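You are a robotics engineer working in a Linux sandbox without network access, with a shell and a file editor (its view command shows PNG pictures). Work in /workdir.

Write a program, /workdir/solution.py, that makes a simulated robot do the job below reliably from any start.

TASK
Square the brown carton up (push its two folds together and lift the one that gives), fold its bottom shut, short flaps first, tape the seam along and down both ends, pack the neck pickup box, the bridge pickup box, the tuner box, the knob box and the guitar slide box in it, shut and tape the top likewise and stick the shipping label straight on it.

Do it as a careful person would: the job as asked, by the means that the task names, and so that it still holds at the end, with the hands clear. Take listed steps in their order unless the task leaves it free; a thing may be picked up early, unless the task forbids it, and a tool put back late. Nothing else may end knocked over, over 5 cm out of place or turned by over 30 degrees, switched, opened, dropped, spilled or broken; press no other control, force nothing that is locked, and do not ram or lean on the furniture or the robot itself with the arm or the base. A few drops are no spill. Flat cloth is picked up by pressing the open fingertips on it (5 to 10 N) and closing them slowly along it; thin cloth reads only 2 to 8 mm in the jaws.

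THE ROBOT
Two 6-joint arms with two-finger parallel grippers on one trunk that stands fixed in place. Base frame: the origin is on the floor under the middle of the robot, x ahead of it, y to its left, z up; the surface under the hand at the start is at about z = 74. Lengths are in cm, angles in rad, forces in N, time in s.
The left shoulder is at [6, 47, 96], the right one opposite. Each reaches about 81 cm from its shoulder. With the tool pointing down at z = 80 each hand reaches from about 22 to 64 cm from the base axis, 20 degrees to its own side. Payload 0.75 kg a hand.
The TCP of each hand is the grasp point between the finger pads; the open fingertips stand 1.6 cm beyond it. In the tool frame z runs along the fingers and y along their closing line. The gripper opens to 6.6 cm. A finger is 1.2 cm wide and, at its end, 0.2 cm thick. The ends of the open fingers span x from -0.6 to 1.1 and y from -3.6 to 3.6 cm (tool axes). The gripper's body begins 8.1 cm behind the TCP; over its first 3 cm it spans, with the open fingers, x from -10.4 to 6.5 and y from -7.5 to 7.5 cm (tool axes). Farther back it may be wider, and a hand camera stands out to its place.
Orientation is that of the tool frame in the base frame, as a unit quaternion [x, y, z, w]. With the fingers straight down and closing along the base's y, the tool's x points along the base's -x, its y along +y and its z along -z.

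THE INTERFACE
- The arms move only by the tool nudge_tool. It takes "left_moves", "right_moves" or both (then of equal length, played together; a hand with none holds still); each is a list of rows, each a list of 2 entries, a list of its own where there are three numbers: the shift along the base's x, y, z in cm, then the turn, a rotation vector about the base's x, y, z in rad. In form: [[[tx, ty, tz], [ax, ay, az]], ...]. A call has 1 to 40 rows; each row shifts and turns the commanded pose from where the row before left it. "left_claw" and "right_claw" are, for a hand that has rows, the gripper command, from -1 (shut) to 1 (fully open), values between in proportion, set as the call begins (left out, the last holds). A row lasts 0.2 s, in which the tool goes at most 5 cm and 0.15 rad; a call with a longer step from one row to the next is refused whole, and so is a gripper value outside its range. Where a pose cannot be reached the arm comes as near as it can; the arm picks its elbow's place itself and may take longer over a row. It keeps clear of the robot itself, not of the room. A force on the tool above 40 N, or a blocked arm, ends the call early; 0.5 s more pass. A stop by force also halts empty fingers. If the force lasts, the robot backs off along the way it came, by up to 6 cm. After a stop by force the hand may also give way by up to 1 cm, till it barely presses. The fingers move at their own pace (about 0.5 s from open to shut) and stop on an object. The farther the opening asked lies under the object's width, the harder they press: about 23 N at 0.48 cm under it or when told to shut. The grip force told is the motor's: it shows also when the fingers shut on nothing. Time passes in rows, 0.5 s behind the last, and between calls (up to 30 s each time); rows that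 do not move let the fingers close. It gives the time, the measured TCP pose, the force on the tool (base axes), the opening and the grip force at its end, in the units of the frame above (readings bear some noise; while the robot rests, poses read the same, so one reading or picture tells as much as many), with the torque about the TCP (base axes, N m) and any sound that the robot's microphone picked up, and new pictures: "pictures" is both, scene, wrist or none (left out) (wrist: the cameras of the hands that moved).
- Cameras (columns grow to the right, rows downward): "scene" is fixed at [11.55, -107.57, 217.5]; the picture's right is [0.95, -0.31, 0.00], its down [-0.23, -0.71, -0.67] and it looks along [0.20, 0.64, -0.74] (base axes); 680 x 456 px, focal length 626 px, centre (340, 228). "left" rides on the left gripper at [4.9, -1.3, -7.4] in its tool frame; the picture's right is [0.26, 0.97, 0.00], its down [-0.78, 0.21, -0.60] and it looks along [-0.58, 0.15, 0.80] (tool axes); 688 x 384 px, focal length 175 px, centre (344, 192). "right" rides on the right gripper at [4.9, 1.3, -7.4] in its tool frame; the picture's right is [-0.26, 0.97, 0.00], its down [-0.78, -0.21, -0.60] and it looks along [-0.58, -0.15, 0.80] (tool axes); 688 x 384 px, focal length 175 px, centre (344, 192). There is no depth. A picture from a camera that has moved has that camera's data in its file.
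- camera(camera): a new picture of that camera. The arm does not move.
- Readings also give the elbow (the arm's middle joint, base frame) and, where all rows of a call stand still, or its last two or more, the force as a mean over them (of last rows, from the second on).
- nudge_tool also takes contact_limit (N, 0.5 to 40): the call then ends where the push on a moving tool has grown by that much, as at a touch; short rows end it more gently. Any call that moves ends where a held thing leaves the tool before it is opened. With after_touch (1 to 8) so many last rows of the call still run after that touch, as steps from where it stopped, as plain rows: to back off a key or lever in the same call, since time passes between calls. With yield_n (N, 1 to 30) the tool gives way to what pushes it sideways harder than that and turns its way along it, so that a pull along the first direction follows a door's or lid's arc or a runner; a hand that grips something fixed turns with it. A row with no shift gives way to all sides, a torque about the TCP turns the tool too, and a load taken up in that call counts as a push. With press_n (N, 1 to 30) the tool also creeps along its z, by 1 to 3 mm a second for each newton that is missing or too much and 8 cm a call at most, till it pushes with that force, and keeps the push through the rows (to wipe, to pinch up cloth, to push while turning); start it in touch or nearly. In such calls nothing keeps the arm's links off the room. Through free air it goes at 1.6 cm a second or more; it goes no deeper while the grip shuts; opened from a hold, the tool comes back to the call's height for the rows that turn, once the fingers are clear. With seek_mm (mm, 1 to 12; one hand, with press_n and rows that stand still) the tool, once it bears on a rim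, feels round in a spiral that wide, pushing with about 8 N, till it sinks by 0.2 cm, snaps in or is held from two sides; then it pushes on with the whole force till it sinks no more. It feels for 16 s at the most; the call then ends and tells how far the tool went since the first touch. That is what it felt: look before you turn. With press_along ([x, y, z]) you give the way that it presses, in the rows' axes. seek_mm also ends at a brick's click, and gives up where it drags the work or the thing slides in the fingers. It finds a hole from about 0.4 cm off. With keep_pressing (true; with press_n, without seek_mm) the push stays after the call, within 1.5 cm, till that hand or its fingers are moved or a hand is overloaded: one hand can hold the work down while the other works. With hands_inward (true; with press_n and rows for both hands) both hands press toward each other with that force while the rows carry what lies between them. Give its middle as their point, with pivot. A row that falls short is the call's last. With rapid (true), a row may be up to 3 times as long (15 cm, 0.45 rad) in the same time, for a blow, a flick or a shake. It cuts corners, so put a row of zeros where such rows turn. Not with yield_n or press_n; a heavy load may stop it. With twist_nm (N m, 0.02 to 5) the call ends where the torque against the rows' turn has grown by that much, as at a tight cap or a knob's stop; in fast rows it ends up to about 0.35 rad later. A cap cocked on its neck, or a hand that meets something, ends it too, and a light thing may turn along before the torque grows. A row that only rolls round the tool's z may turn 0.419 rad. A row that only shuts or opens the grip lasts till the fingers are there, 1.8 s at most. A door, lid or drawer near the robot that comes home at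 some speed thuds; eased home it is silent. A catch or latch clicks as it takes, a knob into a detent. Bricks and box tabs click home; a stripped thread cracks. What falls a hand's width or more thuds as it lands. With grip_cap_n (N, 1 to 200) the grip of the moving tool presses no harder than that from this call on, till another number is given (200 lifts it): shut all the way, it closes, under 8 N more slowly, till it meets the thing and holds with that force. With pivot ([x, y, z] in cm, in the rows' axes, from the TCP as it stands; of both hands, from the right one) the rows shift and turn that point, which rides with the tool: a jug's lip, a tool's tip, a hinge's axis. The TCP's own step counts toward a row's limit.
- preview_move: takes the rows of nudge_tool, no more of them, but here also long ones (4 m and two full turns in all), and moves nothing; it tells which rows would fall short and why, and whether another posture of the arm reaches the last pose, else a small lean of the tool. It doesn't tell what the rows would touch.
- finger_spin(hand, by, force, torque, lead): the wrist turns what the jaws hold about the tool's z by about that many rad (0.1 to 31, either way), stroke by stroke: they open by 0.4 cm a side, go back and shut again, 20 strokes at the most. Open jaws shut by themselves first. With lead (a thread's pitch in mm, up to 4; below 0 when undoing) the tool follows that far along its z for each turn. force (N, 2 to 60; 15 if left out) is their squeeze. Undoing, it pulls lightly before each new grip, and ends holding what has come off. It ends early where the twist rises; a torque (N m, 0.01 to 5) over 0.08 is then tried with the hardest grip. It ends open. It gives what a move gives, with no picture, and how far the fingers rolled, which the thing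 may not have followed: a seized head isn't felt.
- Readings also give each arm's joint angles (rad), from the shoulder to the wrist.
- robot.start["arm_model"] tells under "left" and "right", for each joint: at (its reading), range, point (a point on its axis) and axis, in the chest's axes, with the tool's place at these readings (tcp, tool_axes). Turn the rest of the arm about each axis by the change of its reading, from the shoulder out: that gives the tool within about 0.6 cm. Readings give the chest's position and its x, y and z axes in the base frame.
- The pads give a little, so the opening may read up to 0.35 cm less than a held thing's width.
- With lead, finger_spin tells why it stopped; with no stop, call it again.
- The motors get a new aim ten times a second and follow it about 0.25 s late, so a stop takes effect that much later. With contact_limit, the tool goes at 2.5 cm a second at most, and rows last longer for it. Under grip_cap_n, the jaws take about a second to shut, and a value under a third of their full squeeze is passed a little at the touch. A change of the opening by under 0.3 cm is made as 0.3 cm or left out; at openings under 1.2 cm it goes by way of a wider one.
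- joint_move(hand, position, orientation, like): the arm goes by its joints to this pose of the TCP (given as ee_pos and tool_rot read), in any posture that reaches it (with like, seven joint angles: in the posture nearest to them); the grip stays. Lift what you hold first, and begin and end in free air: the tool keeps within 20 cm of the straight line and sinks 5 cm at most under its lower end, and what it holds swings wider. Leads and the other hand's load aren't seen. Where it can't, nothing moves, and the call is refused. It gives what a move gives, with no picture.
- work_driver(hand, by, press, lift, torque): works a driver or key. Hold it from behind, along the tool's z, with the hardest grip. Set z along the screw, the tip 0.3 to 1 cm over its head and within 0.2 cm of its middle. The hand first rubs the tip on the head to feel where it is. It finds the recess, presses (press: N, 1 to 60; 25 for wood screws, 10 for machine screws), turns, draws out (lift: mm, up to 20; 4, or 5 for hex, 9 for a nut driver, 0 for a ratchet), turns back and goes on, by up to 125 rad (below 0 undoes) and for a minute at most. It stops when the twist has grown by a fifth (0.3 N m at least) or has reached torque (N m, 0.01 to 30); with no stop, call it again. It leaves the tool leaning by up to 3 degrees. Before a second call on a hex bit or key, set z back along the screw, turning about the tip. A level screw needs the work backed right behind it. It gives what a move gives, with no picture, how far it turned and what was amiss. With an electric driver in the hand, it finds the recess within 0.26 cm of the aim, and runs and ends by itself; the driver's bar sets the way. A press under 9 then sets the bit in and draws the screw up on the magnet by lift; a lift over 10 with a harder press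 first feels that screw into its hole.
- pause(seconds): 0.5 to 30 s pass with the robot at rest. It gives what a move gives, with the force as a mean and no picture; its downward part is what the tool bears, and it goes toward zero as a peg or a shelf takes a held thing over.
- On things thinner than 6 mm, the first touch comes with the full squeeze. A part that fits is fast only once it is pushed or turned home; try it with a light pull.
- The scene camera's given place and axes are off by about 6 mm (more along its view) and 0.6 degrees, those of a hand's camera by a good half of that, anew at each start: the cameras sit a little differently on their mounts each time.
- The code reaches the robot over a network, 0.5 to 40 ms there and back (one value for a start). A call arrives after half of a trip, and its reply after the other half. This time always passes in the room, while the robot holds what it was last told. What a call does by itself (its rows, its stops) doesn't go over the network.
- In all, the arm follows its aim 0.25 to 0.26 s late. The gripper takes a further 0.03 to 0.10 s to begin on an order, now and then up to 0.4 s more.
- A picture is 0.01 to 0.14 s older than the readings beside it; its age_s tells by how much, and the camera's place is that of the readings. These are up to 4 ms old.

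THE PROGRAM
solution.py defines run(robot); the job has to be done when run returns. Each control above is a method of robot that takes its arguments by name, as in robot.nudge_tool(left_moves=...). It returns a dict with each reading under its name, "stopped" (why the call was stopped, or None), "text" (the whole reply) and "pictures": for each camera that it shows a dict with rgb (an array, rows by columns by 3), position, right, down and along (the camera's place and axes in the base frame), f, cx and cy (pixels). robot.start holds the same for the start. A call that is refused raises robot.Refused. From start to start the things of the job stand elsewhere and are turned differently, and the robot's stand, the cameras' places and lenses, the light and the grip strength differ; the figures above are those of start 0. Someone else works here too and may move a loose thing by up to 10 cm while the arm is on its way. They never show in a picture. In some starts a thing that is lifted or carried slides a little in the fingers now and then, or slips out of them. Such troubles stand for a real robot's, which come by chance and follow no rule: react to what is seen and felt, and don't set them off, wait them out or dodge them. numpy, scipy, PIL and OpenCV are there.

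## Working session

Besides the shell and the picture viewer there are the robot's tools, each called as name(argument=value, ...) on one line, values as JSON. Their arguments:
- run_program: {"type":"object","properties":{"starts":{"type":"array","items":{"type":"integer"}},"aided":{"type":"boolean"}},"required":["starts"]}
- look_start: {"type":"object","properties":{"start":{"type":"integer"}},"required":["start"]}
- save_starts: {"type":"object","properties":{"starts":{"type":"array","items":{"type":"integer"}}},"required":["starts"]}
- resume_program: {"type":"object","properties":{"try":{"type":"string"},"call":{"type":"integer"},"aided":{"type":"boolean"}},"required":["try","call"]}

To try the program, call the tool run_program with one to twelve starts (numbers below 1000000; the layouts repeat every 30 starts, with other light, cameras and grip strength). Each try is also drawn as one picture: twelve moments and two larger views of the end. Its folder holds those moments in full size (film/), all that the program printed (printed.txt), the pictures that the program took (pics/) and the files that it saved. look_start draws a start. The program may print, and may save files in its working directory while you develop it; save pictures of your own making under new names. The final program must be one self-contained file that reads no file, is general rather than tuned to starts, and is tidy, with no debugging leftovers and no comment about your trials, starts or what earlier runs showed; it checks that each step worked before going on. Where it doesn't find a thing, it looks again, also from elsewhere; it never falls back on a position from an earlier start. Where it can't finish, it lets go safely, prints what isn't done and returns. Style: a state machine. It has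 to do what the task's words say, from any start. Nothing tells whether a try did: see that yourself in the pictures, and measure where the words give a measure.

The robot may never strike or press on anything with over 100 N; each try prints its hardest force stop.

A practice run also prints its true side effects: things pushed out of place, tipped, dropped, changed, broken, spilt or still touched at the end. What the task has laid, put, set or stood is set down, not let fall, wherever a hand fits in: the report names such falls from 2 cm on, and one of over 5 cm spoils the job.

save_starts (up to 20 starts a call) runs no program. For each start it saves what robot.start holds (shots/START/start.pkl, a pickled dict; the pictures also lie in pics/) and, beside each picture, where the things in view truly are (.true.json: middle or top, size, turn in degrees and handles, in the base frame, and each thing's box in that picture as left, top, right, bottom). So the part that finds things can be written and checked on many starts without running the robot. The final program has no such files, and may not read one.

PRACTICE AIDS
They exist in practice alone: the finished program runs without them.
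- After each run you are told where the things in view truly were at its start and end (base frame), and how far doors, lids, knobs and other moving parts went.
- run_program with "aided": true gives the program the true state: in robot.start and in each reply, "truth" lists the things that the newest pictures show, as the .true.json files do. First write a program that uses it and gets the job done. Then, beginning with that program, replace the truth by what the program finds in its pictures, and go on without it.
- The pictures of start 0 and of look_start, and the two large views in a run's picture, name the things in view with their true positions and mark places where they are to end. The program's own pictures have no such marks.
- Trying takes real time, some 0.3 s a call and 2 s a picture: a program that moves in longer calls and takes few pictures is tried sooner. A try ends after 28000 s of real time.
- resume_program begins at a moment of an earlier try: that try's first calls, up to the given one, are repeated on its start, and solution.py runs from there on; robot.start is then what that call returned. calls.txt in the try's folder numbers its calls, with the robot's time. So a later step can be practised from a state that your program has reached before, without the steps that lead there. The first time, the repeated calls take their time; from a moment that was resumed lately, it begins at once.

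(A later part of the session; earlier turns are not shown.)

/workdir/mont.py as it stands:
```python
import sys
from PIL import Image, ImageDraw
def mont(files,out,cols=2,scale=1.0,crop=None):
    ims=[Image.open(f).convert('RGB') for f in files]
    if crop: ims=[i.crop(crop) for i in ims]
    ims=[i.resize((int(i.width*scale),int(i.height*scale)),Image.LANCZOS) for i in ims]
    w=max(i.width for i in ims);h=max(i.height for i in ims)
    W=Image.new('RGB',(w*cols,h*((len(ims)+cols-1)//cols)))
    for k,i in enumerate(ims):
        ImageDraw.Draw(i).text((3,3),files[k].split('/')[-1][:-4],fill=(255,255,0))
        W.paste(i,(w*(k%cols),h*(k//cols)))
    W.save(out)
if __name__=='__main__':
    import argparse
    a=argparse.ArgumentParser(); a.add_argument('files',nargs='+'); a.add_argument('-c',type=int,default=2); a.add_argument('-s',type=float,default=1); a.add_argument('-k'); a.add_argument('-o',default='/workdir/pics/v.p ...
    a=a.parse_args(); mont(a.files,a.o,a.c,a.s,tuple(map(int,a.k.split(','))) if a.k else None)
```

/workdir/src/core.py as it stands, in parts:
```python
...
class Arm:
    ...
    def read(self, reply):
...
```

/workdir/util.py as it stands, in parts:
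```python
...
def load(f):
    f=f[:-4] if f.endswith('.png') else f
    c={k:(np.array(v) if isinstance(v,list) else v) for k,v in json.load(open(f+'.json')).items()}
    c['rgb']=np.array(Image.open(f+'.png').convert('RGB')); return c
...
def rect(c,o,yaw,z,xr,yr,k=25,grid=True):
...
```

```bash
cd /workdir; for f in e1 e2 e7 e8; do echo "== $f"; cat src/$f.py; done; for r in 005 006 007 008 009 010; do echo "=== $r"; cut -c1-170 $(find runs/${r}_* -name log.txt) | head -40; done
```

```text
== e1
def run(robot):
    b=Bot(robot)
    print({k:v for k,v in robot.start.items() if k=='truth'})
    o=b.go(left=([45,35,100],DOWN),right=([45,-20,100],DOWN),pictures='both'); print(o['text']); print(o.keys())
    b.show('left');b.show('right')
    for i in range(3):
        b.go(left=(None,None),right=(None,None)); b.show('left');b.show('right')
    # sheet
    b.go(left=([58,18,104],Rz(-20)@Ry(-25)@DOWN),pictures='wrist'); b.show('left')
    b.go(left=([66,14,103],Rz(-20)@Ry(-25)@DOWN),pictures='wrist'); b.show('left')
    b.go(left=([64,14,92],Rz(-20)@Ry(-25)@DOWN),pictures='wrist'); b.show('left')
    # feeder
    b.go(left=([52,36,92],DOWN),pictures='wrist'); b.show('left')
    b.go(left=([48,36,85],Ry(-30)@DOWN),pictures='wrist'); b.show('left')
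    b.go(left=([45,40,105],DOWN))
    # gun
    b.go(right=([42,-22,90],DOWN),pictures='wrist'); b.show('right')
    b.go(right=([52,-20,90],Ry(20)@DOWN),pictures='wrist'); b.show('right')
    b.go(right=([60,-20,85],Ry(20)@DOWN),pictures='wrist'); b.show('right')
    b.go(right=([60,-20,90],Rz(80)@DOWN))
    b.go(right=([60,-29,80],Rz(80)@DOWN),pictures='wrist'); b.show('right')
    b.go(right=([60,-29,90],Rz(80)@DOWN))
    b.go(right=([62,-10,90],Rz(-80)@DOWN))
    b.go(right=([62,-10,80],Rz(-80)@DOWN),pictures='wrist'); b.show('right')
    o=robot.camera(camera='scene'); print(o.keys(), o['text'])
    o=robot.preview_move(right_moves=[[[100,0,0],[0,0,0]]]); print(o)
== e2
def run(robot):
    b=Bot(robot)
    b.go(left=([50,25,102],Rz(-30)@Ry(-50)@DOWN),right=([45,-25,100],DOWN))
    for tgt,d in (([83,11,94],17),([83,1,94],19)):
        T=aim('left',tgt,d,Rz(-30)@Ry(-45)@DOWN,(344,110)); print(T[0],ik('left',*T))
        b.go(left=T,pictures='wrist'); b.show('left')
    b.go(left=([50,35,100],Rz(-30)@Ry(-50)@DOWN))
    for tgt,d,R in (([63,-18,78],12,Rz(25)@Ry(-25)@DOWN),([63,-18,78],14,Rz(80)@Ry(-15)@DOWN)):
        T=aim('right',tgt,d,R,(344,100)); print(T[0],ik('right',*T))
        T[0][2]=max(T[0][2],84)
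        if ik('right',*T) is not None: b.go(right=T,pictures='wrist'); b.show('right')
    R=Rz(6+10)@DOWN
    b.go(right=([41.5,-24.1,88],R),pictures='wrist'); b.show('right')
    b.go(right=([41.5,-24.1,76.9],R),pictures='wrist'); b.show('right')
    b.go(right=(None,None),right_claw=-1,hold=4,pictures='wrist'); b.show('right')
    b.go(right=([41.5,-24.1,92],R),pictures='both'); b.show('right'); print(b.truth['red tape gun'])
    R=Rz(80)@DOWN
    b.go(right=([38,-10,92],R),pictures='both'); b.show('right'); g=b.truth['red tape gun']; print(g)
    head=np.array(g['centre'])+Rz(g['yaw'])@np.array([13,2,0])
    for R,d in ((Rz(-50)@Ry(-30)@DOWN,13),(Rz(-90)@Ry(-45)@DOWN,14),(Rz(-20)@Ry(-10)@DOWN,14)):
        T=aim('left',head+[0,0,3],d,R,(344,80)); print(T[0],ik('left',*T))
        b.go(left=T,pictures='wrist'); b.show('left')
== e7
def run(robot):
    b=Body(robot)
    P=Pose((48.6,16.4,74),Rz(-85)); U,V=P.R[:,0],P.R[:,1]
    F=vec(.25,-3.3,1.6)
    RL=tool(0,45,90); RR=tool(75,20,100)
    b.move(left=place(P(2,-15.5,8),RL),right=place(P(30,-3,9),RR,F),left_claw=-1,right_claw=1,pictures='scene')
    sh(b,'left',F=P); sh(b,'right',part=F,F=P)
    b.move(left=place(P(2,-15.5,2),RL),right=place(P(30,-3,2),RR,F))
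    sh(b,'left',F=P); sh(b,'right',part=F,F=P)
    b.press('left',3); sh(b,'left',F=P); b.press('left',3,rows=6);sh(b,'left','touch',F=P); zl=b.left.pose(TIP)[2]-74
    b.press('right',3); sh(b,'right','touch',F,P); b.press('right',3,rows=6);sh(b,'right','touch',F,P); zr=b.right.pose(F)[2]-74
    for i in range(3):
        b.move(left=place(P(2,-15,zl+.6),RL),right=place(P(29,-3,zr+.2),RR,F)); sh(b,'left',F=P); sh(b,'right',part=F,F=P)
    b.move(left=place(P(2,-11.8,zl+.6),RL),step=.5); sh(b,'left',F=P); cart(b)
    b.press('left',10,keep=True); sh(b,'left','pin',F=P); cart(b)
    P=P+V*1.
    b.move(right=place(P(26,-2,zr+.2),RR,F),step=.5,free=False); sh(b,'right',part=F,F=P); cart(b)
    for a in (8,15,25,40,55,70,85,95):
        t=np.radians(a); r=15.2; d=min(2.,a/12); RR=tool(75-a*.2,20+min(25,a*.7),100)
        b.move(right=place(P(11+r*np.cos(t)-.5,-2,zr+.5+r*np.sin(t)),RR,F-[0,0,d]),step=.7,free=False,pictures='scene' if a in(40,95) else 'none'); sh(b,'right',part=F,F=P); cart(b,a)
    b.move(right=b.right.goal,wait=10,free=False); cart(b)
    for i in range(4):
        b.move(right=b.right.goal+U*2.5); cart(b)
    b.move(right=b.right.goal,wait=15,pictures='scene'); cart(b)
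== e8
def run(robot):
    import time
    b=Bot(robot); rng=np.random.default_rng(0)
    for r,z,t,az in ((40,98,0,25),(52,95,10,-5),(62,100,45,10),(30,96,10,10),(48,98,40,30)):
        base={}
        for h,s in (('left',-1),('right',1)):
            a=s*az; R=tool(a,t,30*s); base[h]=ik(h,SH[h]*[1,1,0]+Rz(a)@[r,0,z],R)
        q={h:base[h].copy() for h in base}
        b.go(**{h:fk(h,q[h]) for h in q})
        for i in range(12):
            for h in q: q[h]=base[h]+rng.uniform(-1,1,6)*(.06 if i<8 else .15)*[1,.7,1,1,1,1]
            b.go(**{h:fk(h,q[h]) for h in q},step=1. if i%2 else 4.)
=== 005
=== 006
=== 007
[-0.24  0.63  1.8  -0.6   0.67  0.14]
 l p [47.4 28.8 75.8] e [-0.  -0.6  1. ] re [-1. -1.  1.] F [-4. -1. 16.] w 0.0
 r p [ 50.5 -11.8  76.4] e [-0.4  0.8  1.6] re [1. 0. 2.] F [-0.  1.  9.] w 0.0
 t 4.3 bbf=0 bw=178 lbf=0 ltf=0 lw=2 rbf=-0 rw=2 ([48.6, 16.4, 74.2], -85.0, 0) ([44.1, 16.1, 82.3], -85.0)
 l p [47.4 28.4 75.5] e [-0.1  0.5  0.5] re [-0. -0.  1.] F [-12.   5.  15.] w 0.0
 r p [ 50.6 -11.   75.7] e [-0.1 -0.6  0.7] re [ 1.  1. -0.] F [-10.  -8.   8.] w 0.0
 t 6.0 bbf=0 bw=178 lbf=0 ltf=0 lw=2 rbf=-0 rw=2 ([48.5, 16.8, 74.4], -85.0, 1) ([44.1, 16.3, 82.6], -85.0)
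 l p [47.4 28.4 75.5] e [-0.1  0.5  0.5] re [-0. -0.  1.] F [-11.   6.  14.] w 0.0
 r p [ 50.  -11.2  75.6] e [-0.6 -0.6 -1.1] re [-0.  3.  0.] F [11.  7. -6.] w 0.0
5 t 7.3 bbf=0 bw=178 lbf=0 ltf=0 lw=2 rbf=-0 rw=2 ([48.4, 16.8, 74.3], -85.0, 0) ([44.0, 16.4, 82.4], -85.0)
 l p [47.4 28.4 75.5] e [-0.1  0.5  0.5] re [-0. -0.  1.] F [-11.   6.  14.] w 0.0
 r p [ 50.  -11.1  76.7] e [-0.5 -0.6 -1.2] re [-0.  3.  0.] F [12.  7. -6.] w 0.0
10 t 8.3 bbf=0 bw=178 lbf=0 ltf=0 lw=2 rbf=-0 rw=2 ([48.5, 16.8, 74.5], -85.0, 1) ([44.1, 16.6, 82.7], -85.0)
 l p [47.4 28.4 75.5] e [-0.1  0.5  0.5] re [-0. -0.  1.] F [-11.   6.  14.] w 0.0
 r p [ 50.2 -11.   78. ] e [-0.3 -0.8 -1.3] re [-0.  2.  0.] F [10.  7. -7.] w 0.0
15 t 9.4 bbf=0 bw=178 lbf=0 ltf=0 lw=2 rbf=-0 rw=2 ([48.5, 16.8, 74.8], -85.0, 2) ([44.1, 16.8, 83.0], -85.0)
 l p [47.4 28.4 75.5] e [-0.1  0.5  0.5] re [-0. -0.  1.] F [-11.   5.  14.] w 0.0
 r p [ 49.9 -10.2  79.5] e [-0.5 -0.4 -1. ] re [-0.  3.  1.] F [11.  7. -5.] w 0.0
20 t 10.3 bw=178 lbf=0 ltf=0 lw=2 rbf=-0 rtf=-0 rw=2 ([48.5, 16.8, 74.2], -85.0, 0) ([44.1, 16.4, 82.4], -85.0)
 l p [47.4 28.4 75.5] e [-0.1  0.5  0.5] re [-0. -0.  1.] F [-10.   6.  14.] w 0.0
 r p [49.9 -9.3 81.8] e [-0.4 -0.4 -1.1] re [-0.  2.  1.] F [10.  7. -5.] w 0.0
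30 t 11.7 bw=178 lbf=0 ltf=0 lw=2 rbf=-0 rtf=-0 rw=2 ([48.5, 16.8, 74.2], -85.0, 0) ([44.1, 16.4, 82.4], -85.0)
 l p [47.5 28.4 75.5] e [-0.1  0.5  0.5] re [-0. -0.  1.] F [-10.   5.  14.] w 0.0
 r p [49.9 -7.8 83.9] e [-0.2 -0.4 -1.1] re [-0.  2.  1.] F [11.  7. -6.] w 0.0
40 t 13.0 bw=178 ftf=0 lbf=0 ltf=0 lw=2 rbf=-0 rtf=-0 rw=2 ([48.5, 16.8, 74.2], -85.0, 0) ([44.1, 16.4, 82.4], -85.0)
 l p [47.5 28.4 75.5] e [-0.1  0.5  0.5] re [-0. -0.  1.] F [-9.  6. 15.] w 0.0
 r p [49.7 -6.  85.6] e [-0.1 -0.4 -1.1] re [-0.  2.  1.] F [10.  6. -6.] w 0.0
50 t 14.3 bw=178 fbf=-0 ftf=0 lbf=0 ltf=0 lw=2 rbf=-0 rw=2 ([48.5, 16.8, 74.2], -85.0, 0) ([44.1, 16.4, 82.4], -85.0)
 l p [47.5 28.4 75.5] e [-0.1  0.5  0.5] re [-0. -0.  1.] F [-10.   5.  15.] w 0.0
 r p [49.4 -3.7 87.3] e [-0.2 -0.2 -0.9] re [-0.  2.  1.] F [ 7.  5. -4.] w 0.0
60 t 15.6 bbf=0 btf=0 bw=178 fbf=-0 lbf=0 ltf=0 lw=2 rtf=-0 ([48.5, 16.8, 74.2], -85.0, 0) ([44.1, 16.4, 82.4], -85.0)
rel t 17.5 bw=178 fbf=-0 lbf=0 ltf=0 lw=2 rtf=-0 ([48.5, 16.8, 74.2], -85.0, 0) ([44.1, 16.4, 82.4], -85.0)
rel t 20.3 bw=178 fbf=-0 ftf=0 lbf=0 ltf=0 lw=2 rw=2 ([48.5, 16.8, 74.2], -85.0, 0) ([44.1, 16.4, 82.4], -85.0)
=== 008
 l p [47.4 28.8 75.8] e [-0.4 -0.6  0.7] re [-1. -1.  1.] F [-7. -1. 10.] w 0.0
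 r p [ 50.4 -11.6  76. ] e [-1.   1.6  1.8] re [ 2. -0.  3.] F [-6.  2. 11.] w 0.0
 t 5.6 bw=178 lbf=0 ltf=0 lw=2 rbf=-0 rtf=-0 rw=2 ([48.6, 16.4, 74.2], -85.0, 0) ([44.1, 16.1, 82.3], -85.0)
 l p [47.6 28.6 75.5] e [-0.3 -0.3  0.6] re [-1. -1.  1.] F [-6. -1. 12.] w 0.0
 r p [ 50.6 -11.3  75.9] e [-0.8  1.2  1.9] re [2. 0. 1.] F [-13.  -5.  16.] w 0.0
 t 7.5 bbf=0 bw=178 lbf=0 ltf=0 lw=2 rbf=-0 rw=2 ([48.6, 16.6, 74.2], -85.0, 0) ([44.2, 16.2, 82.4], -85.0)
 l p [47.6 28.6 75.5] e [-0.3  0.3  0.6] re [-1. -0.  1.] F [-13.   6.  18.] w 0.0
 r p [ 50.8 -11.   75.6] e [-0.5  0.9  1.7] re [2. 0. 1.] F [-12.  -6.  15.] w 0.0
 t 8.6 bbf=0 bw=178 lbf=0 ltf=0 lw=2 rbf=-0 rw=2 ([48.5, 16.8, 74.3], -84.0, 1) ([44.1, 16.3, 82.5], -84.0)
 l p [47.6 28.6 75.5] e [-0.4  0.9  0.6] re [-0. -0.  1.] F [-19.  10.  23.] w 0.0
 r p [ 50.8 -10.9  75.5] e [-0.4  0.4  1.6] re [2. 1. 1.] F [-13.  -9.  16.] w 0.0
 t 9.8 bbf=0 bw=178 lbf=0 ltf=0 lw=2 rbf=-0 rw=2 ([48.5, 17.0, 74.3], -84.0, 1) ([44.1, 16.4, 82.5], -84.0)
 l p [47.6 28.6 75.5] e [-0.4  1.5  0.6] re [-0.  0.  1.] F [-25.  14.  24.] w 0.0
 r p [ 50.9 -10.9  75.5] e [-0.3 -0.2  1.6] re [1. 1. 0.] F [-18. -14.  20.] w 0.0
 t 10.9 bbf=0 bw=178 lbf=0 ltf=0 lw=2 rbf=-0 rw=2 ([48.5, 17.0, 74.3], -84.0, 1) ([44.1, 16.4, 82.5], -84.0)
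STOP stopped in row 3 (left hand): the force on the tool passed its limit at 40 N (the readings are from after the stop); the commanded pose is now the measured one
 l p [47.7 28.4 75.6] e [0. 0. 0.] re [0. 0. 0.] F [-0.  0.  2.] w 0.0
 r p [ 51.4 -11.4  75.6] e [0. 0. 0.] re [0. 0. 0.] F [ 0. -2.  4.] w 0.0
 t 12.0 bbf=0 bw=178 lbf=0 ltf=0 lw=2 rbf=-0 rw=2 ([48.7, 16.4, 74.3], -83.0, 1) ([44.3, 15.8, 82.5], -83.0)
 l p [47.7 28.4 75.6] e [-0.   0.5 -0. ] re [0. 0. 0.] F [-9.  4.  3.] w 0.0
 r p [ 51.3 -11.2  75.6] e [-0.1 -0.4  0. ] re [-0. -0.  0.] F [ -9. -10.   3.] w 0.0
 t 13.1 bbf=0 bw=178 lbf=0 ltf=0 lw=2 rbf=-0 rw=2 ([48.8, 16.7, 74.3], -84.0, 0) ([44.3, 16.1, 82.4], -84.0)
 l p [47.8 28.4 75.6] e [-0.   1.2 -0.1] re [0. 0. 1.] F [-10.   7.   4.] w 0.0
 r p [ 51.6 -11.   75.8] e [ 0.3 -0.8  0.2] re [-0. -0. -0.] F [-11. -12.   4.] w 0.0
 t 14.2 bbf=0 bw=178 lbf=0 ltf=0 lw=2 rbf=-0 rw=2 ([48.9, 16.8, 74.3], -83.0, 0) ([44.5, 16.2, 82.4], -83.0)
 l p [48.  28.4 75.5] e [ 0.2  1.8 -0.1] re [1. 0. 1.] F [-14.  10.   7.] w 0.0
 r p [ 52.  -11.   75.7] e [ 0.8 -1.4  0.1] re [-0. -0. -1.] F [-10. -14.   3.] w 0.0
 t 15.3 bbf=0 bw=178 lbf=0 ltf=0 lw=2 rbf=-0 rw=2 ([49.2, 16.8, 74.2], -83.0, 0) ([44.7, 16.3, 82.4], -83.0)
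rel t 16.1 bbf=0 bw=178 lbf=0 ltf=0 lw=2 rbf=-0 rw=2 ([49.2, 16.8, 74.2], -83.0, 0) ([44.8, 16.3, 82.4], -83.0)
=== 009
 l p [47.4 28.8 75.8] e [-0.4 -0.6  0.6] re [-1. -0.  1.] F [-7. -1.  9.] w 0.0
 r p [ 50.7 -12.4  75.6] e [-0.4 -0.7  0.5] re [1. 1. 0.] F [-13. -11.  10.] w 0.0
 t 5.7 bbf=0 bw=178 lbf=0 ltf=0 lw=2 rbf=-0 rw=2 ([48.6, 16.4, 74.2], -85.0, 0) ([44.1, 16.1, 82.3], -85.0)
 l p [47.7 28.6 75.5] e [-0.4  1.3  0.1] re [-0.  0.  1.] F [-10.   8.   7.] w 0.0
 r p [ 51.5 -10.9  75.6] e [ 0.7 -2.2 -0. ] re [-0.  1. -2.] F [-10. -15.   4.] w 0.0
 t 8.4 bbf=0 bw=178 lbf=-0 ltf=0 lw=2 rbf=-0 rw=2 ([48.7, 16.9, 74.2], -84.0, 0) ([44.3, 16.5, 82.4], -84.0)
 l p [47.9 28.5 75.5] e [-0.1  1.5  0.1] re [0. 0. 1.] F [-10.   8.   7.] w 0.0
 r p [ 51.6 -10.9  75.9] e [ 0.8 -2.5 -0.5] re [-0.  1. -2.] F [ -8. -12.   0.] w 0.0
 t 9.6 bbf=0 bw=178 lbf=-0 ltf=0 lw=2 rbf=-0 rw=2 ([48.9, 16.9, 74.3], -84.0, 0) ([44.5, 16.6, 82.4], -84.0)
 l p [48.  28.5 75.5] e [-0.   1.7  0.1] re [0. 0. 2.] F [-11.  10.   7.] w 0.0
 r p [ 51.7 -10.9  76.3] e [ 0.9 -2.8 -1. ] re [-1.  1. -2.] F [ -5. -11.  -2.] w 0.0
 t 10.7 bbf=0 bw=178 lbf=-0 ltf=0 lw=2 rbf=-0 rw=2 ([49.0, 16.9, 74.4], -85.0, 1) ([44.6, 16.6, 82.5], -85.0)
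 l p [48.2 28.5 75.5] e [0.1 1.8 0.1] re [0. 0. 2.] F [-12.  10.   9.] w 0.0
 r p [ 51.7 -10.9  76.6] e [ 1.  -3.1 -1.5] re [-1.  2. -2.] F [-0. -8. -4.] w 0.0
 t 11.8 bbf=0 bw=178 lbf=-0 ltf=0 lw=2 rbf=-0 rw=2 ([49.2, 16.9, 74.4], -85.0, 1) ([44.7, 16.7, 82.6], -85.0)
 l p [48.2 28.5 75.5] e [0.2 1.8 0.1] re [0. 0. 2.] F [-12.  10.   8.] w 0.0
 r p [ 51.8 -10.9  77.1] e [ 1.1 -3.4 -1.7] re [-1.  2. -3.] F [ 0. -9. -6.] w 0.0
 t 12.9 bbf=0 bw=178 lbf=-0 ltf=0 lw=2 rbf=-0 rw=2 ([49.2, 16.9, 74.6], -85.0, 2) ([44.8, 16.8, 82.8], -85.0)
 l p [48.2 28.5 75.5] e [0.2 1.8 0.1] re [0. 0. 2.] F [-11.  10.   8.] w 0.0
 r p [ 51.9 -10.8  77.5] e [ 1.2 -3.6 -2.1] re [-2.  2. -3.] F [ 3. -7. -7.] w 0.0
 t 14.1 bw=178 ftf=0 lbf=-0 ltf=0 lw=2 rbf=-0 rw=2 ([49.3, 16.9, 74.7], -85.0, 3) ([44.8, 16.9, 82.9], -85.0)
 l p [48.3 28.5 75.5] e [0.2 1.8 0.1] re [0. 0. 2.] F [-8. 10.  8.] w 0.0
 r p [ 52.  -10.8  78.2] e [ 1.3 -3.8 -2.2] re [-2.  2. -3.] F [ 2. -8. -6.] w 0.0
 t 15.2 bw=178 ftf=0 lbf=-0 ltf=0 lw=2 rbf=-0 rw=2 ([49.3, 16.9, 74.9], -84.0, 4) ([44.8, 17.0, 83.1], -84.0)
 l p [48.3 28.5 75.5] e [0.2 1.8 0.1] re [ 0. -0.  2.] F [-10.  10.   8.] w 0.0
 r p [ 52.3 -10.6  79.2] e [ 1.7 -4.  -2. ] re [-2.  2. -3.] F [  1. -10.  -5.] w 0.0
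 t 16.3 bw=178 ftf=0 lbf=-0 ltf=0 lw=2 rbf=-0 rw=2 ([49.4, 16.9, 75.2], -84.0, 5) ([44.9, 17.2, 83.3], -84.0)
 l p [48.3 28.5 75.5] e [0.2 1.8 0.1] re [ 0. -0.  2.] F [-11.  10.   8.] w 0.0
 r p [ 52.6 -10.5  80. ] e [ 1.9 -4.2 -2.1] re [-2.  2. -3.] F [ 2. -8. -5.] w 0.0
 t 17.4 bw=178 ftf=0 lbf=-0 ltf=0 lw=2 rbf=-0 rw=2 ([49.5, 17.0, 75.4], -84.0, 7) ([44.9, 17.4, 83.5], -84.0)
 l p [48.3 28.5 75.5] e [0.2 1.8 0.1] re [0. 0. 2.] F [-10.  10.   9.] w 0.0
 r p [ 52.7 -10.3  80.8] e [ 2.1 -4.3 -2. ] re [-2.  2. -4.] F [ 3. -9. -5.] w 0.0
 t 18.5 bw=178 ftf=0 lbf=-0 ltf=0 lw=2 rbf=-0 rw=2 ([49.5, 17.0, 75.7], -83.0, 8) ([45.0, 17.6, 83.8], -83.0)
 l p [48.3 28.5 75.5] e [0.2 1.8 0.1] re [0. 0. 2.] F [-10.  10.   8.] w 0.0
 r p [ 52.7 -10.2  81.6] e [ 2.1 -4.5 -2.1] re [-2.  2. -4.] F [  1. -10.  -4.] w 0.0
 t 19.6 bw=178 ftf=-0 lbf=-0 ltf=0 lw=2 rbf=-0 rw=2 ([49.5, 17.0, 75.9], -83.0, 9) ([45.0, 17.8, 84.0], -83.0)
rel t 20.4 bw=178 ftf=-0 lbf=-0 ltf=0 lw=2 rbf=-0 rw=2 ([49.5, 17.0, 75.9], -83.0, 9) ([44.9, 17.8, 84.0], -83.0)
=== 010
[ 35.03   7.48 105.1 ] [-0.97 -0.07  2.02  0.55  0.17 -0.59]
 r p [37.8  2.  95.1] e [-0.2 -0.1  0.1] re [0. 1. 1.] F [ 0. -1. -0.] w 0.0
 r p [36.8  2.2 94.2] e [-1.2  0.2 -0.8] re [-1. -1.  4.] F [-5. -2. -2.] w 0.0
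 r p [38.2  1.6 95.3] e [ 0.2 -0.4  0.3] re [-0.  2. -1.] F [-5. -8. -0.] w 0.0
 r p [37.8  2.1 95.6] e [-0.2  0.1  0.6] re [-1.  1.  1.] F [1. 0. 3.] w 0.0
 r p [37.9  2.  95.5] e [-0.1  0.   0.5] re [-1.  2.  0.] F [0. 1. 3.] w 6.55
 r p [38.2  1.7 95.3] e [ 0.2 -0.3  0.3] re [-2.  2. -2.] F [-1. -4.  1.] w 6.55
```

```bash
cd /workdir; for r in 012 013 014 019 020 021; do echo "=== $r"; cut -c1-150 $(find runs/${r}_* -name log.txt) | grep -v "^ l p" | head -42; done
```

```text
=== 012
 r p [ 43.5 -15.   75.8] e [-0.6 -0.7  0.9] re [ 1.  1. -0.] F [-15. -13.  15.] w 0.0
 t 5.8 bw=178 lbf=0 ltf=0 lw=2 rbf=-0 rtf=-0 rw=2 ([43.8, 14.0, 74.2], -90.0, 0) ([39.3, 14.0, 82.3], -90.0)
STOP stopped in row 6 (left hand): the force on the tool passed its limit at 40 N (the readings are from after the stop); the commanded pose is now th
 r p [ 44.  -14.4  75.8] e [0. 0. 0.] re [0. 0. 0.] F [6. 4. 3.] w 0.0
 t 7.5 bbf=0 bw=178 lbf=0 ltf=0 lw=2 rbf=-0 rtf=-0 rw=2 ([43.8, 13.8, 74.2], -90.0, 0) 
  TXT ['stops so far: 1, the hardest at 40 N']
 r p [ 44.7 -12.8  76. ] e [0.7 1.6 0.1] re [-0. -0. -1.] F [ -9. -11.   4.] w 0.0
8 t 10.1 bbf=0 bw=178 lbf=0 ltf=0 lw=2 rbf=-0 rtf=-0 rw=2 ([43.6, 15.1, 74.3], -88.0, 0) 
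  TXT ['stops so far: 1, the hardest at 40 N']
 r p [ 45.7 -12.   75.8] e [1.7 2.4 0. ] re [-1. -0. -2.] F [-10. -16.   7.] w 0.0
14 t 12.6 bbf=0 bw=178 lbf=0 ltf=0 lw=2 rbf=-0 rtf=-0 rw=2 ([44.0, 15.8, 74.3], -87.0, 1) 
  TXT ['stops so far: 1, the hardest at 40 N']
 r p [ 46.6 -10.7  77. ] e [2.6 3.7 1.1] re [-1. -0. -3.] F [-10. -21.   3.] w 0.0
14 t 14.8 bw=178 lbf=0 ltf=0 lw=2 rbf=-0 rtf=-0 rw=2 ([44.7, 17.2, 74.6], -86.0, 1) ([40.2, 17.0, 82.8], -86.0)
  TXT ['stops so far: 1, the hardest at 40 N']
 r p [ 47.2 -10.6  77.9] e [3.2 3.8 2. ] re [-2.  0. -3.] F [ -9. -23.   1.] w 0.0
14 t 16.9 bw=178 lbf=0 ltf=0 lw=2 rbf=-0 rtf=-0 rw=2 ([44.9, 17.2, 74.9], -85.0, 2) ([40.5, 17.2, 83.1], -85.0)
  TXT ['stops so far: 1, the hardest at 40 N']
 r p [ 47.8 -10.4  79.1] e [3.8 4.  3.3] re [-3.  0. -4.] F [ -6. -25.   1.] w 0.0
14 t 19.1 bw=178 lbf=0 ltf=0 lw=2 rbf=-0 rtf=-0 rw=2 ([45.1, 17.3, 75.2], -84.0, 4) ([40.7, 17.5, 83.4], -84.0)
  TXT ['stops so far: 1, the hardest at 40 N']
 r p [ 48.6 -10.1  80.6] e [4.6 4.3 4.8] re [-3.  0. -4.] F [ -5. -27.   0.] w 0.0
14 t 21.2 bw=178 lbf=0 ltf=0 lw=2 rbf=-0 rtf=-0 rw=2 ([45.3, 17.4, 75.6], -83.0, 7) ([40.9, 17.8, 83.8], -83.0)
STOP stopped in row 8 (right hand): the arm was blocked (hand on something outside); the commanded pose is now the measured one
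  TXT ['stops so far: 2, the hardest at 40 N', 'stopped in row 8 (right hand): the arm was blocked (hand on something outside); the commanded pose is 
 r p [49.4 -9.9 82. ] e [5.4 4.4 6.2] re [-4. -0. -5.] F [6. 4. 1.] w 0.0
14 t 23.3 bbf=0 bw=178 lbf=0 ltf=0 lw=2 rbf=-0 rtf=-0 rw=2 ([45.5, 17.4, 76.0], -82.0, 9) ([41.2, 18.0, 84.2], -82.0)
rel t 24.1 bw=178 fbf=-0 lbf=0 ltf=0 lw=2 rbf=0 rtf=0 rw=2 ([45.5, 17.2, 74.2], -82.0, 0) 
=== 013
[[-1.    0.    0.  ]
 [-0.    0.64 -0.77]
 [-0.   -0.77 -0.64]] [-0.6   0.53  2.18 -1.77  0.7   1.01]
 r p [ 39.9 -13.9  76. ] e [-0.4 -0.5  0.6] re [ 1.  0. -0.] F [-7. -7.  2.] w 0.0
 t 6.2 bbf=0 btf=0 bw=178 fbf=-0 lbf=0 lw=2 rbf=-0 rtf=-0 rw=2  ([39.3, 14.0, 82.3], -90.0)
 t 7.2 bbf=0 btf=0 bw=178 fbf=-0 lbf=0 lw=2 rbf=-0 rtf=-0 rw=2  ([39.3, 14.0, 82.3], -90.0)
 t 8.1 bbf=0 btf=0 bw=178 fbf=-0 lbf=1 lw=2 rbf=-0 rtf=-0 rw=2  ([39.4, 14.0, 82.3], -90.0)
STOP stopped in row 2 (left hand): the force on the tool passed its limit at 43 N (the readings are from after the stop); the commanded pose is now th
 t 9.1 bbf=0 btf=0 bw=178 fbf=-0 lbf=0 lw=2 rbf=-0 rtf=-0 rw=2  ([39.4, 13.9, 82.4], -90.0)
 t 10.1 bbf=0 btf=0 bw=178 fbf=-0 lbf=0 lw=2 rbf=-0 rtf=-0 rw=2  ([39.4, 13.8, 82.3], -90.0)
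 t 11.6 bbf=0 btf=0 bw=178 fbf=-0 lbf=1 lw=2 rbf=-0 rtf=-0 rw=2  ([39.8, 13.0, 82.3], -89.0)
STOP stopped in row 5 (left hand): the force on the tool passed its limit at 40 N (the readings are from after the stop); the commanded pose is now th
 t 13.3 bbf=0 btf=0 bw=178 fbf=-0 lbf=0 lw=2 rbf=-0 rtf=-0 rw=2  ([40.3, 11.9, 82.3], -88.0)
 t 14.8 bbf=0 btf=0 bw=178 fbf=-0 lbf=0 lw=2 rbf=-0 rtf=-0 rw=2  ([40.5, 11.2, 82.4], -87.0)
 t 16.4 bbf=0 btf=0 bw=178 fbf=-0 lbf=0 lw=2 rbf=-0 rtf=-0 rw=2  ([41.0, 10.0, 82.3], -86.0)
STOP stopped in row 4 (left hand): the force on the tool passed its limit at 40 N (the readings are from after the stop); the commanded pose is now th
 t 17.7 bbf=0 btf=0 bw=178 fbf=-0 lbf=0 lw=2 rbf=-0 rtf=-0 rw=2  ([41.2, 9.4, 82.3], -86.0)
 t 19.2 bbf=0 btf=0 bw=178 fbf=-0 lbf=0 lw=2 rbf=-0 rtf=-0 rw=2  ([41.5, 8.7, 82.3], -85.0)
 t 22.9 bbf=0 btf=0 bw=178 fbf=0 lbf=-1 lw=2 rbf=-0 rtf=-0 rw=2  ([41.2, 8.0, 82.4], -86.0)
 t 24.1 bbf=0 btf=0 bw=178 fbf=0 lbf=-1 lw=2 rbf=0 rtf=0 rw=2  ([41.3, 7.6, 83.4], -86.0)
 t 25.2 bbf=0 btf=0 bw=178 fbf=0 lbf=-1 lw=2 rbf=0 rtf=0 rw=2  ([41.5, 7.1, 84.5], -86.0)
 t 26.4 bbf=0 btf=0 bw=178 fbf=0 lbf=-0 lw=2 rbf=0 rtf=0 rw=2  ([41.9, 6.7, 85.7], -86.0)
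 t 27.5 bbf=0 btf=0 bw=178 fbf=0 lbf=-0 lw=2 rbf=0 rtf=0 rw=2  ([42.4, 6.4, 86.9], -86.0)
rel t 28.3 bbf=0 btf=0 bw=178 fbf=0 ftf=0 lbf=-0 ltf=0 lw=2 rbf=0  ([42.4, 6.3, 86.9], -86.0)
=== 014
 r p [29.2 -3.1 76.2] e [-0.  -0.2  0.8] re [-1. -1.  0.] F [0. 1. 3.] w 0.0
 t 6.5 bbf=0 btf=0 bw=178 fbf=0 lbf=0 ltf=0 lw=2 rbf=-0 rtf=-0 rw=2  ([39.3, 14.0, 82.3], -90.0)
 r p [30.4 -3.4 75.8] e [-1.  -0.5  0.4] re [-2. -0.  0.] F [-10. -15.   6.] w 0.0
 t 8.3 bbf=0 btf=0 bw=178 fbf=0 lbf=0 ltf=0 lw=2 rbf=-0 rtf=-0 rw=2  ([39.4, 13.9, 82.3], -90.0)
 r p [30.7 -3.4 76.6] e [-0.9 -0.5 -1.2] re [-2.  0.  0.] F [ 3. 11. -9.] w 0.0
10 t 9.6 bbf=-5 btf=0 bw=178 fbf=0 lbf=0 ltf=0 lw=2 rbf=-0 rtf=-0 rw=2  ([39.6, 13.9, 82.3], -90.0)
 r p [31.4 -3.5 78.2] e [-0.3 -0.5 -0.7] re [-2.  0. -0.] F [ 4. 12. -5.] w 0.0
20 t 10.6 bbf=-0 btf=0 bw=178 fbf=0 lbf=0 ltf=0 lw=2 rbf=-0 rtf=-0 rw=2  ([39.6, 13.8, 82.3], -90.0)
 r p [32.  -3.4 79.3] e [-0.1 -0.5 -0.6] re [-2.  0. -0.] F [ 5. 11. -4.] w 0.0
30 t 11.7 bbf=-0 btf=0 bw=178 fbf=0 lbf=0 ltf=0 lw=2 rbf=-0 rtf=-0 rw=2  ([39.6, 13.8, 82.3], -90.0)
 r p [32.  -3.4 79.4] e [-1.  -0.5 -2. ] re [-2.  7. -0.] F [ 3.  8. -6.] w 0.0
45 t 12.4 bbf=-0 btf=0 bw=178 fbf=0 lbf=0 ltf=0 lw=2 rbf=-0 rtf=-0 rw=2  ([39.6, 13.8, 82.3], -90.0)
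 r p [32.6 -3.6 79.7] e [-1.8 -0.6 -2.6] re [-3. 13.  0.] F [ 3.  6. -6.] w 0.0
60 t 13.6 bbf=-0 btf=0 bw=178 fbf=0 lbf=0 ltf=0 lw=2 rbf=-0 rtf=-0 rw=2  ([39.7, 13.8, 82.3], -90.0)
 r p [33.7 -3.4 80.5] e [-2.7 -0.4 -2.4] re [-4. 21.  1.] F [-1. -3. -2.] w 0.0
80 t 14.9 bbf=-0 btf=0 bw=178 fbf=0 lbf=0 ltf=0 lw=2 rbf=-0 rtf=-0 rw=2  ([39.7, 13.8, 82.3], -90.0)
 r p [35.1 -3.  81.6] e [-3.6  0.  -1.2] re [-4. 28.  1.] F [-4. -9.  2.] w 0.0
100 t 16.3 bbf=-0 btf=0 bw=178 fbf=0 lbf=0 ltf=0 lw=2 rbf=-0 rtf=-0 rw=2  ([39.7, 13.7, 82.3], -90.0)
rel t 17.6 bbf=-0 btf=0 bw=178 fbf=0 lbf=0 ltf=0 lw=2 rbf=-0 rw=2  ([39.7, 13.7, 82.3], -90.0)
rel t 21.4 bbf=-0 btf=0 bw=178 fbf=0 lbf=0 ltf=0 lw=2 rbf=-0 rw=2  ([39.7, 13.7, 82.3], -90.0)
=== 019
 l tip [  1.76 -15.56   7.85] F [-0. -0.  2.] w 0.0
 r tip [30.33 -3.11  9.27] F [1. 1. 3.] w 6.59
 l tip [  2.25 -15.49   2.28] F [-2.  5.  4.] w 0.0
 r tip [29.86 -3.3   1.97] F [0. 1. 3.] w 6.59
touch l tip [  2.23 -15.55   1.83] F [-2.  5.  5.] w 0.0
touch r tip [29.89 -3.31  1.29] F [ 1. -0.  4.] w 6.59
 l tip [  1.99 -14.91   2.61] F [ 2. -7. -7.] w 0.0
 r tip [28.7  -3.12  1.63] F [-8. -6.  3.] w 6.59
 l tip [  2.04 -15.22   2.21] F [-2.  7.  3.] w 0.0
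 r tip [29.14 -2.9   1.31] F [2. 2. 2.] w 6.59
 l tip [  2.02 -14.76   2.62] F [-0.  0. -6.] w 0.0
 r tip [28.84 -3.07  1.51] F [-9. -6.  3.] w 6.59
 l tip [  2.   -11.85   2.19] F [-4.  5.  5.] w 0.0
 t 11.2 bbf=0 btf=0 bw=178 fbf=0 ftf=0 lbf=0 ltf=0 lw=2  ([44.1, 16.1, 82.3], -85.0)
pin l tip [  2.09 -11.8    1.34] F [-7.  9. 13.] w 0.0
 t 12.3 bbf=0 btf=0 bw=178 fbf=-0 ftf=0 lbf=0 ltf=0 lw=2  ([44.1, 16.1, 82.3], -85.0)
 r tip [26.15 -2.02  1.19] F [-11.  -9.   2.] w 6.59
 t 14.4 bbf=0 btf=0 bw=178 fbf=-0 ftf=0 lbf=0 ltf=0 lw=2  ([44.1, 16.1, 82.3], -85.0)
 r tip [25.45 -1.83  3.05] F [13.  9. -5.] w 6.59
8 t 15.6 bbf=0 btf=0 bw=178 fbf=-0 ftf=-0 lbf=0 ltf=0 lw=2  ([44.2, 16.0, 82.3], -85.0)
 r tip [24.76 -1.62  4.38] F [13. 10. -5.] w 6.59
15 t 16.8 bbf=0 btf=0 bw=178 fbf=-0 ftf=0 lbf=0 ltf=0 lw=2  ([44.2, 16.0, 82.3], -85.0)
 r tip [23.43 -1.41  6.36] F [12.  8. -5.] w 6.59
25 t 18.1 bbf=0 btf=0 bw=178 fbf=-0 ftf=0 lbf=0 ltf=0 lw=2  ([44.2, 16.0, 82.3], -85.0)
 r tip [21.02 -1.26  9.96] F [12.  8. -5.] w 6.59
40 t 19.8 bbf=0 btf=0 bw=178 fbf=-0 lbf=0 ltf=0 lw=2  ([44.2, 16.0, 82.3], -85.0)
 r tip [17.88 -1.39 12.52] F [-9. -8.  1.] w 6.59
55 t 21.5 bbf=0 btf=0 bw=178 fbf=-0 lbf=0 ltf=0 lw=2  ([44.2, 16.0, 82.3], -85.0)
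 r tip [14.46 -1.19 14.27] F [-10. -11.   0.] w 6.59
70 t 23.2 bbf=0 btf=0 bw=178 fbf=-0 lbf=0 ltf=0 lw=2  ([44.2, 16.0, 82.3], -85.0)
 r tip [10.67 -1.13 15.03] F [-12. -12.  -1.] w 6.59
85 t 25.0 bbf=0 btf=0 bw=178 fbf=-0 lbf=0 ltf=0 lw=2  ([44.2, 16.0, 82.3], -85.0)
 r tip [ 8.02 -1.07 15.05] F [-12. -15.  -1.] w 6.59
95 t 26.3 bbf=0 btf=0 bw=178 fbf=-0 lbf=0 ltf=0 lw=2  ([44.2, 16.0, 82.3], -85.0)
 t 29.0 bbf=0 btf=0 bw=178 fbf=-0 lbf=0 ltf=0 lw=2  ([44.2, 16.0, 82.3], -85.0)
 t 29.7 bbf=0 btf=0 bw=178 fbf=-0 lbf=0 ltf=0 lw=2  ([44.2, 16.0, 82.3], -85.0)
 t 30.4 bbf=0 btf=0 bw=178 fbf=-0 lbf=0 ltf=0 lw=2  ([44.2, 16.0, 82.3], -85.0)
 t 31.2 bbf=0 btf=0 bw=178 fbf=-0 lbf=0 ltf=0 lw=2  ([44.2, 16.0, 82.3], -85.0)
 t 31.9 bbf=0 btf=0 bw=178 fbf=-0 lbf=0 ltf=0 lw=2  ([44.2, 16.0, 82.3], -85.0)
 t 35.6 bbf=0 btf=0 bw=178 fbf=-0 lbf=0 ltf=0 lw=2  ([44.2, 16.0, 82.3], -85.0)
=== 020
 l tip [  1.82 -15.59   7.96] F [-0. -2.  2.] w 0.0
 r tip [30.31 -3.07  9.37] F [2. 2. 2.] w 6.59
 l tip [  2.11 -15.55   2.21] F [-2.  5.  4.] w 0.0
 r tip [29.85 -3.28  2.08] F [0. 1. 3.] w 6.59
 l tip [  2.21 -15.54   0.37] F [-2.  4.  5.] w 0.0
touch l tip [  2.2  -15.55   0.25] F [-3.  5.  5.] w 0.0
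touch r tip [29.89 -3.33 -0.07] F [-5. -4.  9.] w 6.59
touch r tip [29.89 -3.33 -0.07] F [-3. -3.  7.] w 6.59
 l tip [  2.11 -14.92   0.98] F [ 2. -6. -8.] w 0.0
 r tip [29.88 -3.28 -0.06] F [-21. -17.  25.] w 6.59
STOP stopped in row 1 (right hand): the force on the tool passed its limit at 40 N (the reading
  TXT ['stops so far: 1, the hardest at 40 N']
 l tip [  1.76 -15.03   0.85] F [-0.  2.  2.] w 0.0
 r tip [29.78 -3.2  -0.06] F [1. 1. 3.] w 6.59
  TXT ['stops so far: 1, the hardest at 40 N']
 l tip [  2.34 -14.99   1.05] F [-2.  5.  4.] w 0.0
 r tip [28.88 -2.9   0.17] F [-5. -3. -1.] w 6.59
  TXT ['stops so far: 1, the hardest at 40 N']
 l tip [  2.2  -11.88   0.71] F [-5.  6.  4.] w 0.0
 t 18.4 bbf=0 btf=0 bw=178 fbf=0 ftf=0 lbf=-0 ltf=0 lw=2  ([45.1, 16.1, 82.3], -87.0)
  TXT ['stops so far: 1, the hardest at 40 N']
pin l tip [  2.32 -11.78   0.56] F [-8.  8. 13.] w 0.0
 t 21.4 bbf=0 btf=0 bw=178 fbf=-0 ftf=0 lbf=0 ltf=0 lw=2  ([45.1, 16.0, 82.4], -87.0)
  TXT ['stops so far: 1, the hardest at 40 N']
 r tip [27.35 -1.42  0.37] F [-17. -16.   7.] w 6.59
 t 23.3 bbf=0 btf=0 bw=178 fbf=-0 ftf=0 lbf=0 ltf=0 lw=2  ([45.4, 16.4, 82.4], -84.0)
  TXT ['stops so far: 1, the hardest at 40 N']
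 r tip [27.15 -1.21  1.37] F [12.  3. -7.] w 6.59
8 t 24.4 bbf=0 btf=0 bw=174 fbf=-0 ftf=0 lbf=0 ltf=0 lw=6  ([45.4, 16.5, 82.4], -84.0)
  TXT ['stops so far: 1, the hardest at 40 N']
 r tip [26.95 -0.81  2.44] F [10.  0. -7.] w 6.59
15 t 25.5 bbf=0 btf=0 bw=171 fbf=-0 ftf=0 lbf=0 ltf=0 lw=9  ([45.4, 16.5, 82.4], -84.0)
  TXT ['stops so far: 1, the hardest at 40 N']
 r tip [26.51 -0.25  4.02] F [ 7. -7. -4.] w 6.61
25 t 26.9 bbf=0 btf=0 bw=165 fbf=-1 ftf=0 lbf=0 ltf=-0 lw=15  ([45.6, 16.5, 82.4], -83.0)
  TXT ['stops so far: 1, the hardest at 40 N']
 r tip [24.01  1.2   9.15] F [ 8. -2. -1.] w 6.59
40 t 28.6 bbf=0 btf=0 bw=145 fbf=0 lbf=0 lw=35 rbf=-0 rtf=-0  ([45.7, 16.5, 82.4], -83.0)
  TXT ['stops so far: 1, the hardest at 40 N']
 r tip [20.01  1.22 13.12] F [-2. -8.  1.] w 6.57
55 t 30.3 bbf=0 btf=0 bw=124 fbf=-0 lbf=1 lw=56 rbf=-0 rtf=-0  ([45.7, 16.5, 82.3], -83.0)
  TXT ['stops so far: 1, the hardest at 40 N']
=== 021
every row is in reach
right hand would fall short: row 1 (row 1: the arm is stretched; short by 88.7 cm and 0.0 rad; no clear posture reaches the last pose from here)
 r tip [18.77 -0.1  13.84] F [-11.  -7.   1.] w 6.59
55 t 46.8 bbf=0 btf=-0 bw=138 fbf=-0 lbf=1 ltf=2 lw=42 rtf=-0 rw=42  ([45.8, 16.5, 82.4], -83.0)
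 r tip [21.16 -0.21 10.29] F [2. 1. 3.] w 6.59
45 t 49.1 bbf=0 btf=-0 bw=143 fbf=-0 lbf=1 lw=37 rtf=-0 rw=37  ([45.8, 16.5, 82.4], -83.0)
 r tip [22.88 -0.15  8.29] F [1. 0. 4.] w 6.59
35 t 51.0 bbf=0 btf=-0 bw=152 fbf=-0 lbf=1 lw=28 rtf=-0 rw=28  ([45.8, 16.5, 82.4], -83.0)
 r tip [24.62 -0.3   5.49] F [-11.  -7.   2.] w 6.59
25 t 53.2 bbf=0 btf=-0 bw=162 fbf=-0 lbf=1 lw=18 rtf=-0 rw=18  ([45.8, 16.5, 82.4], -83.0)
 t 58.9 bbf=0 btf=-0 bw=162 fbf=-0 lbf=1 ltf=1 lw=18 rbf=-0  ([45.8, 16.5, 82.4], -83.0)
```

```bash
cd /workdir; python3 mont.py shots/8/pics/000_scene.png shots/16/pics/000_scene.png shots/13/pics/000_scene.png shots/27/pics/000_scene.png -c 2 -s 1
```

```text
(no output)
```

View /workdir/pics/v.png

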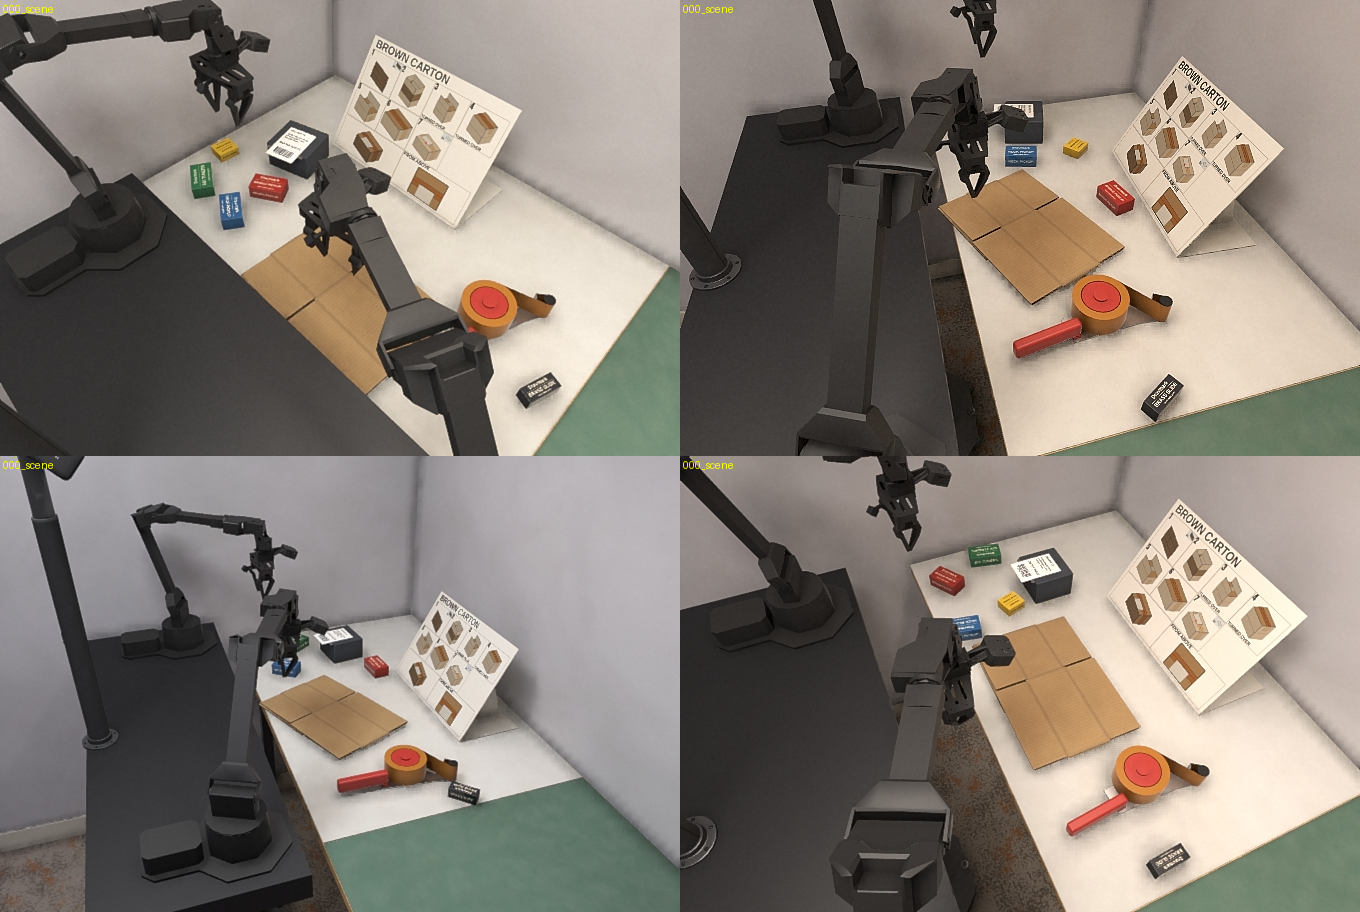

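```bash
cd /workdir; cat > top.py <<'E'
from util import *
import sys
ims=[]
for s in range(int(sys.argv[1]),int(sys.argv[2])):
    c=load(f'shots/{s}/pics/000_scene')
    k=3
    im=rect(c,(0,0),90,74,(-55,70),(-95,-15),k,False)[::-1,::-1].copy()
    # rows: x from 15 (top) ... flip so x up
    im=im[::-1].copy()
    for x in range(20,95,10):
        for y in range(-50,70,10):
            cv2.circle(im,(int((70-y)*k),int((95-x)*k)),2 if (x==50 and y==0) else 1,(0,0,255),-1)
    cv2.putText(im,str(s),(3,14),0,.5,(255,0,0),2)
    ims.append(im)
rows=[np.hstack(ims[i:i+4]+[ims[0]*0]*(4-len(ims[i:i+4]))) for i in range(0,len(ims),4)]
Image.fromarray(np.vstack(rows)).save('pics/v.png')
E
python3 - <<'E'
import re
s=open('/workdir/top.py').read()
s=s.replace("im=rect(c,(0,0),90,74,(-55,70),(-95,-15),k,False)[::-1,::-1].copy()","im=rect(c,(0,0),-90,74,(-70,55),(15,95),k,False)").replace("    im=im[::-1].copy()\n","")
open('/workdir/top.py','w').write(s)
E
python3 top.py 0 16
```

```text
(no output)
```

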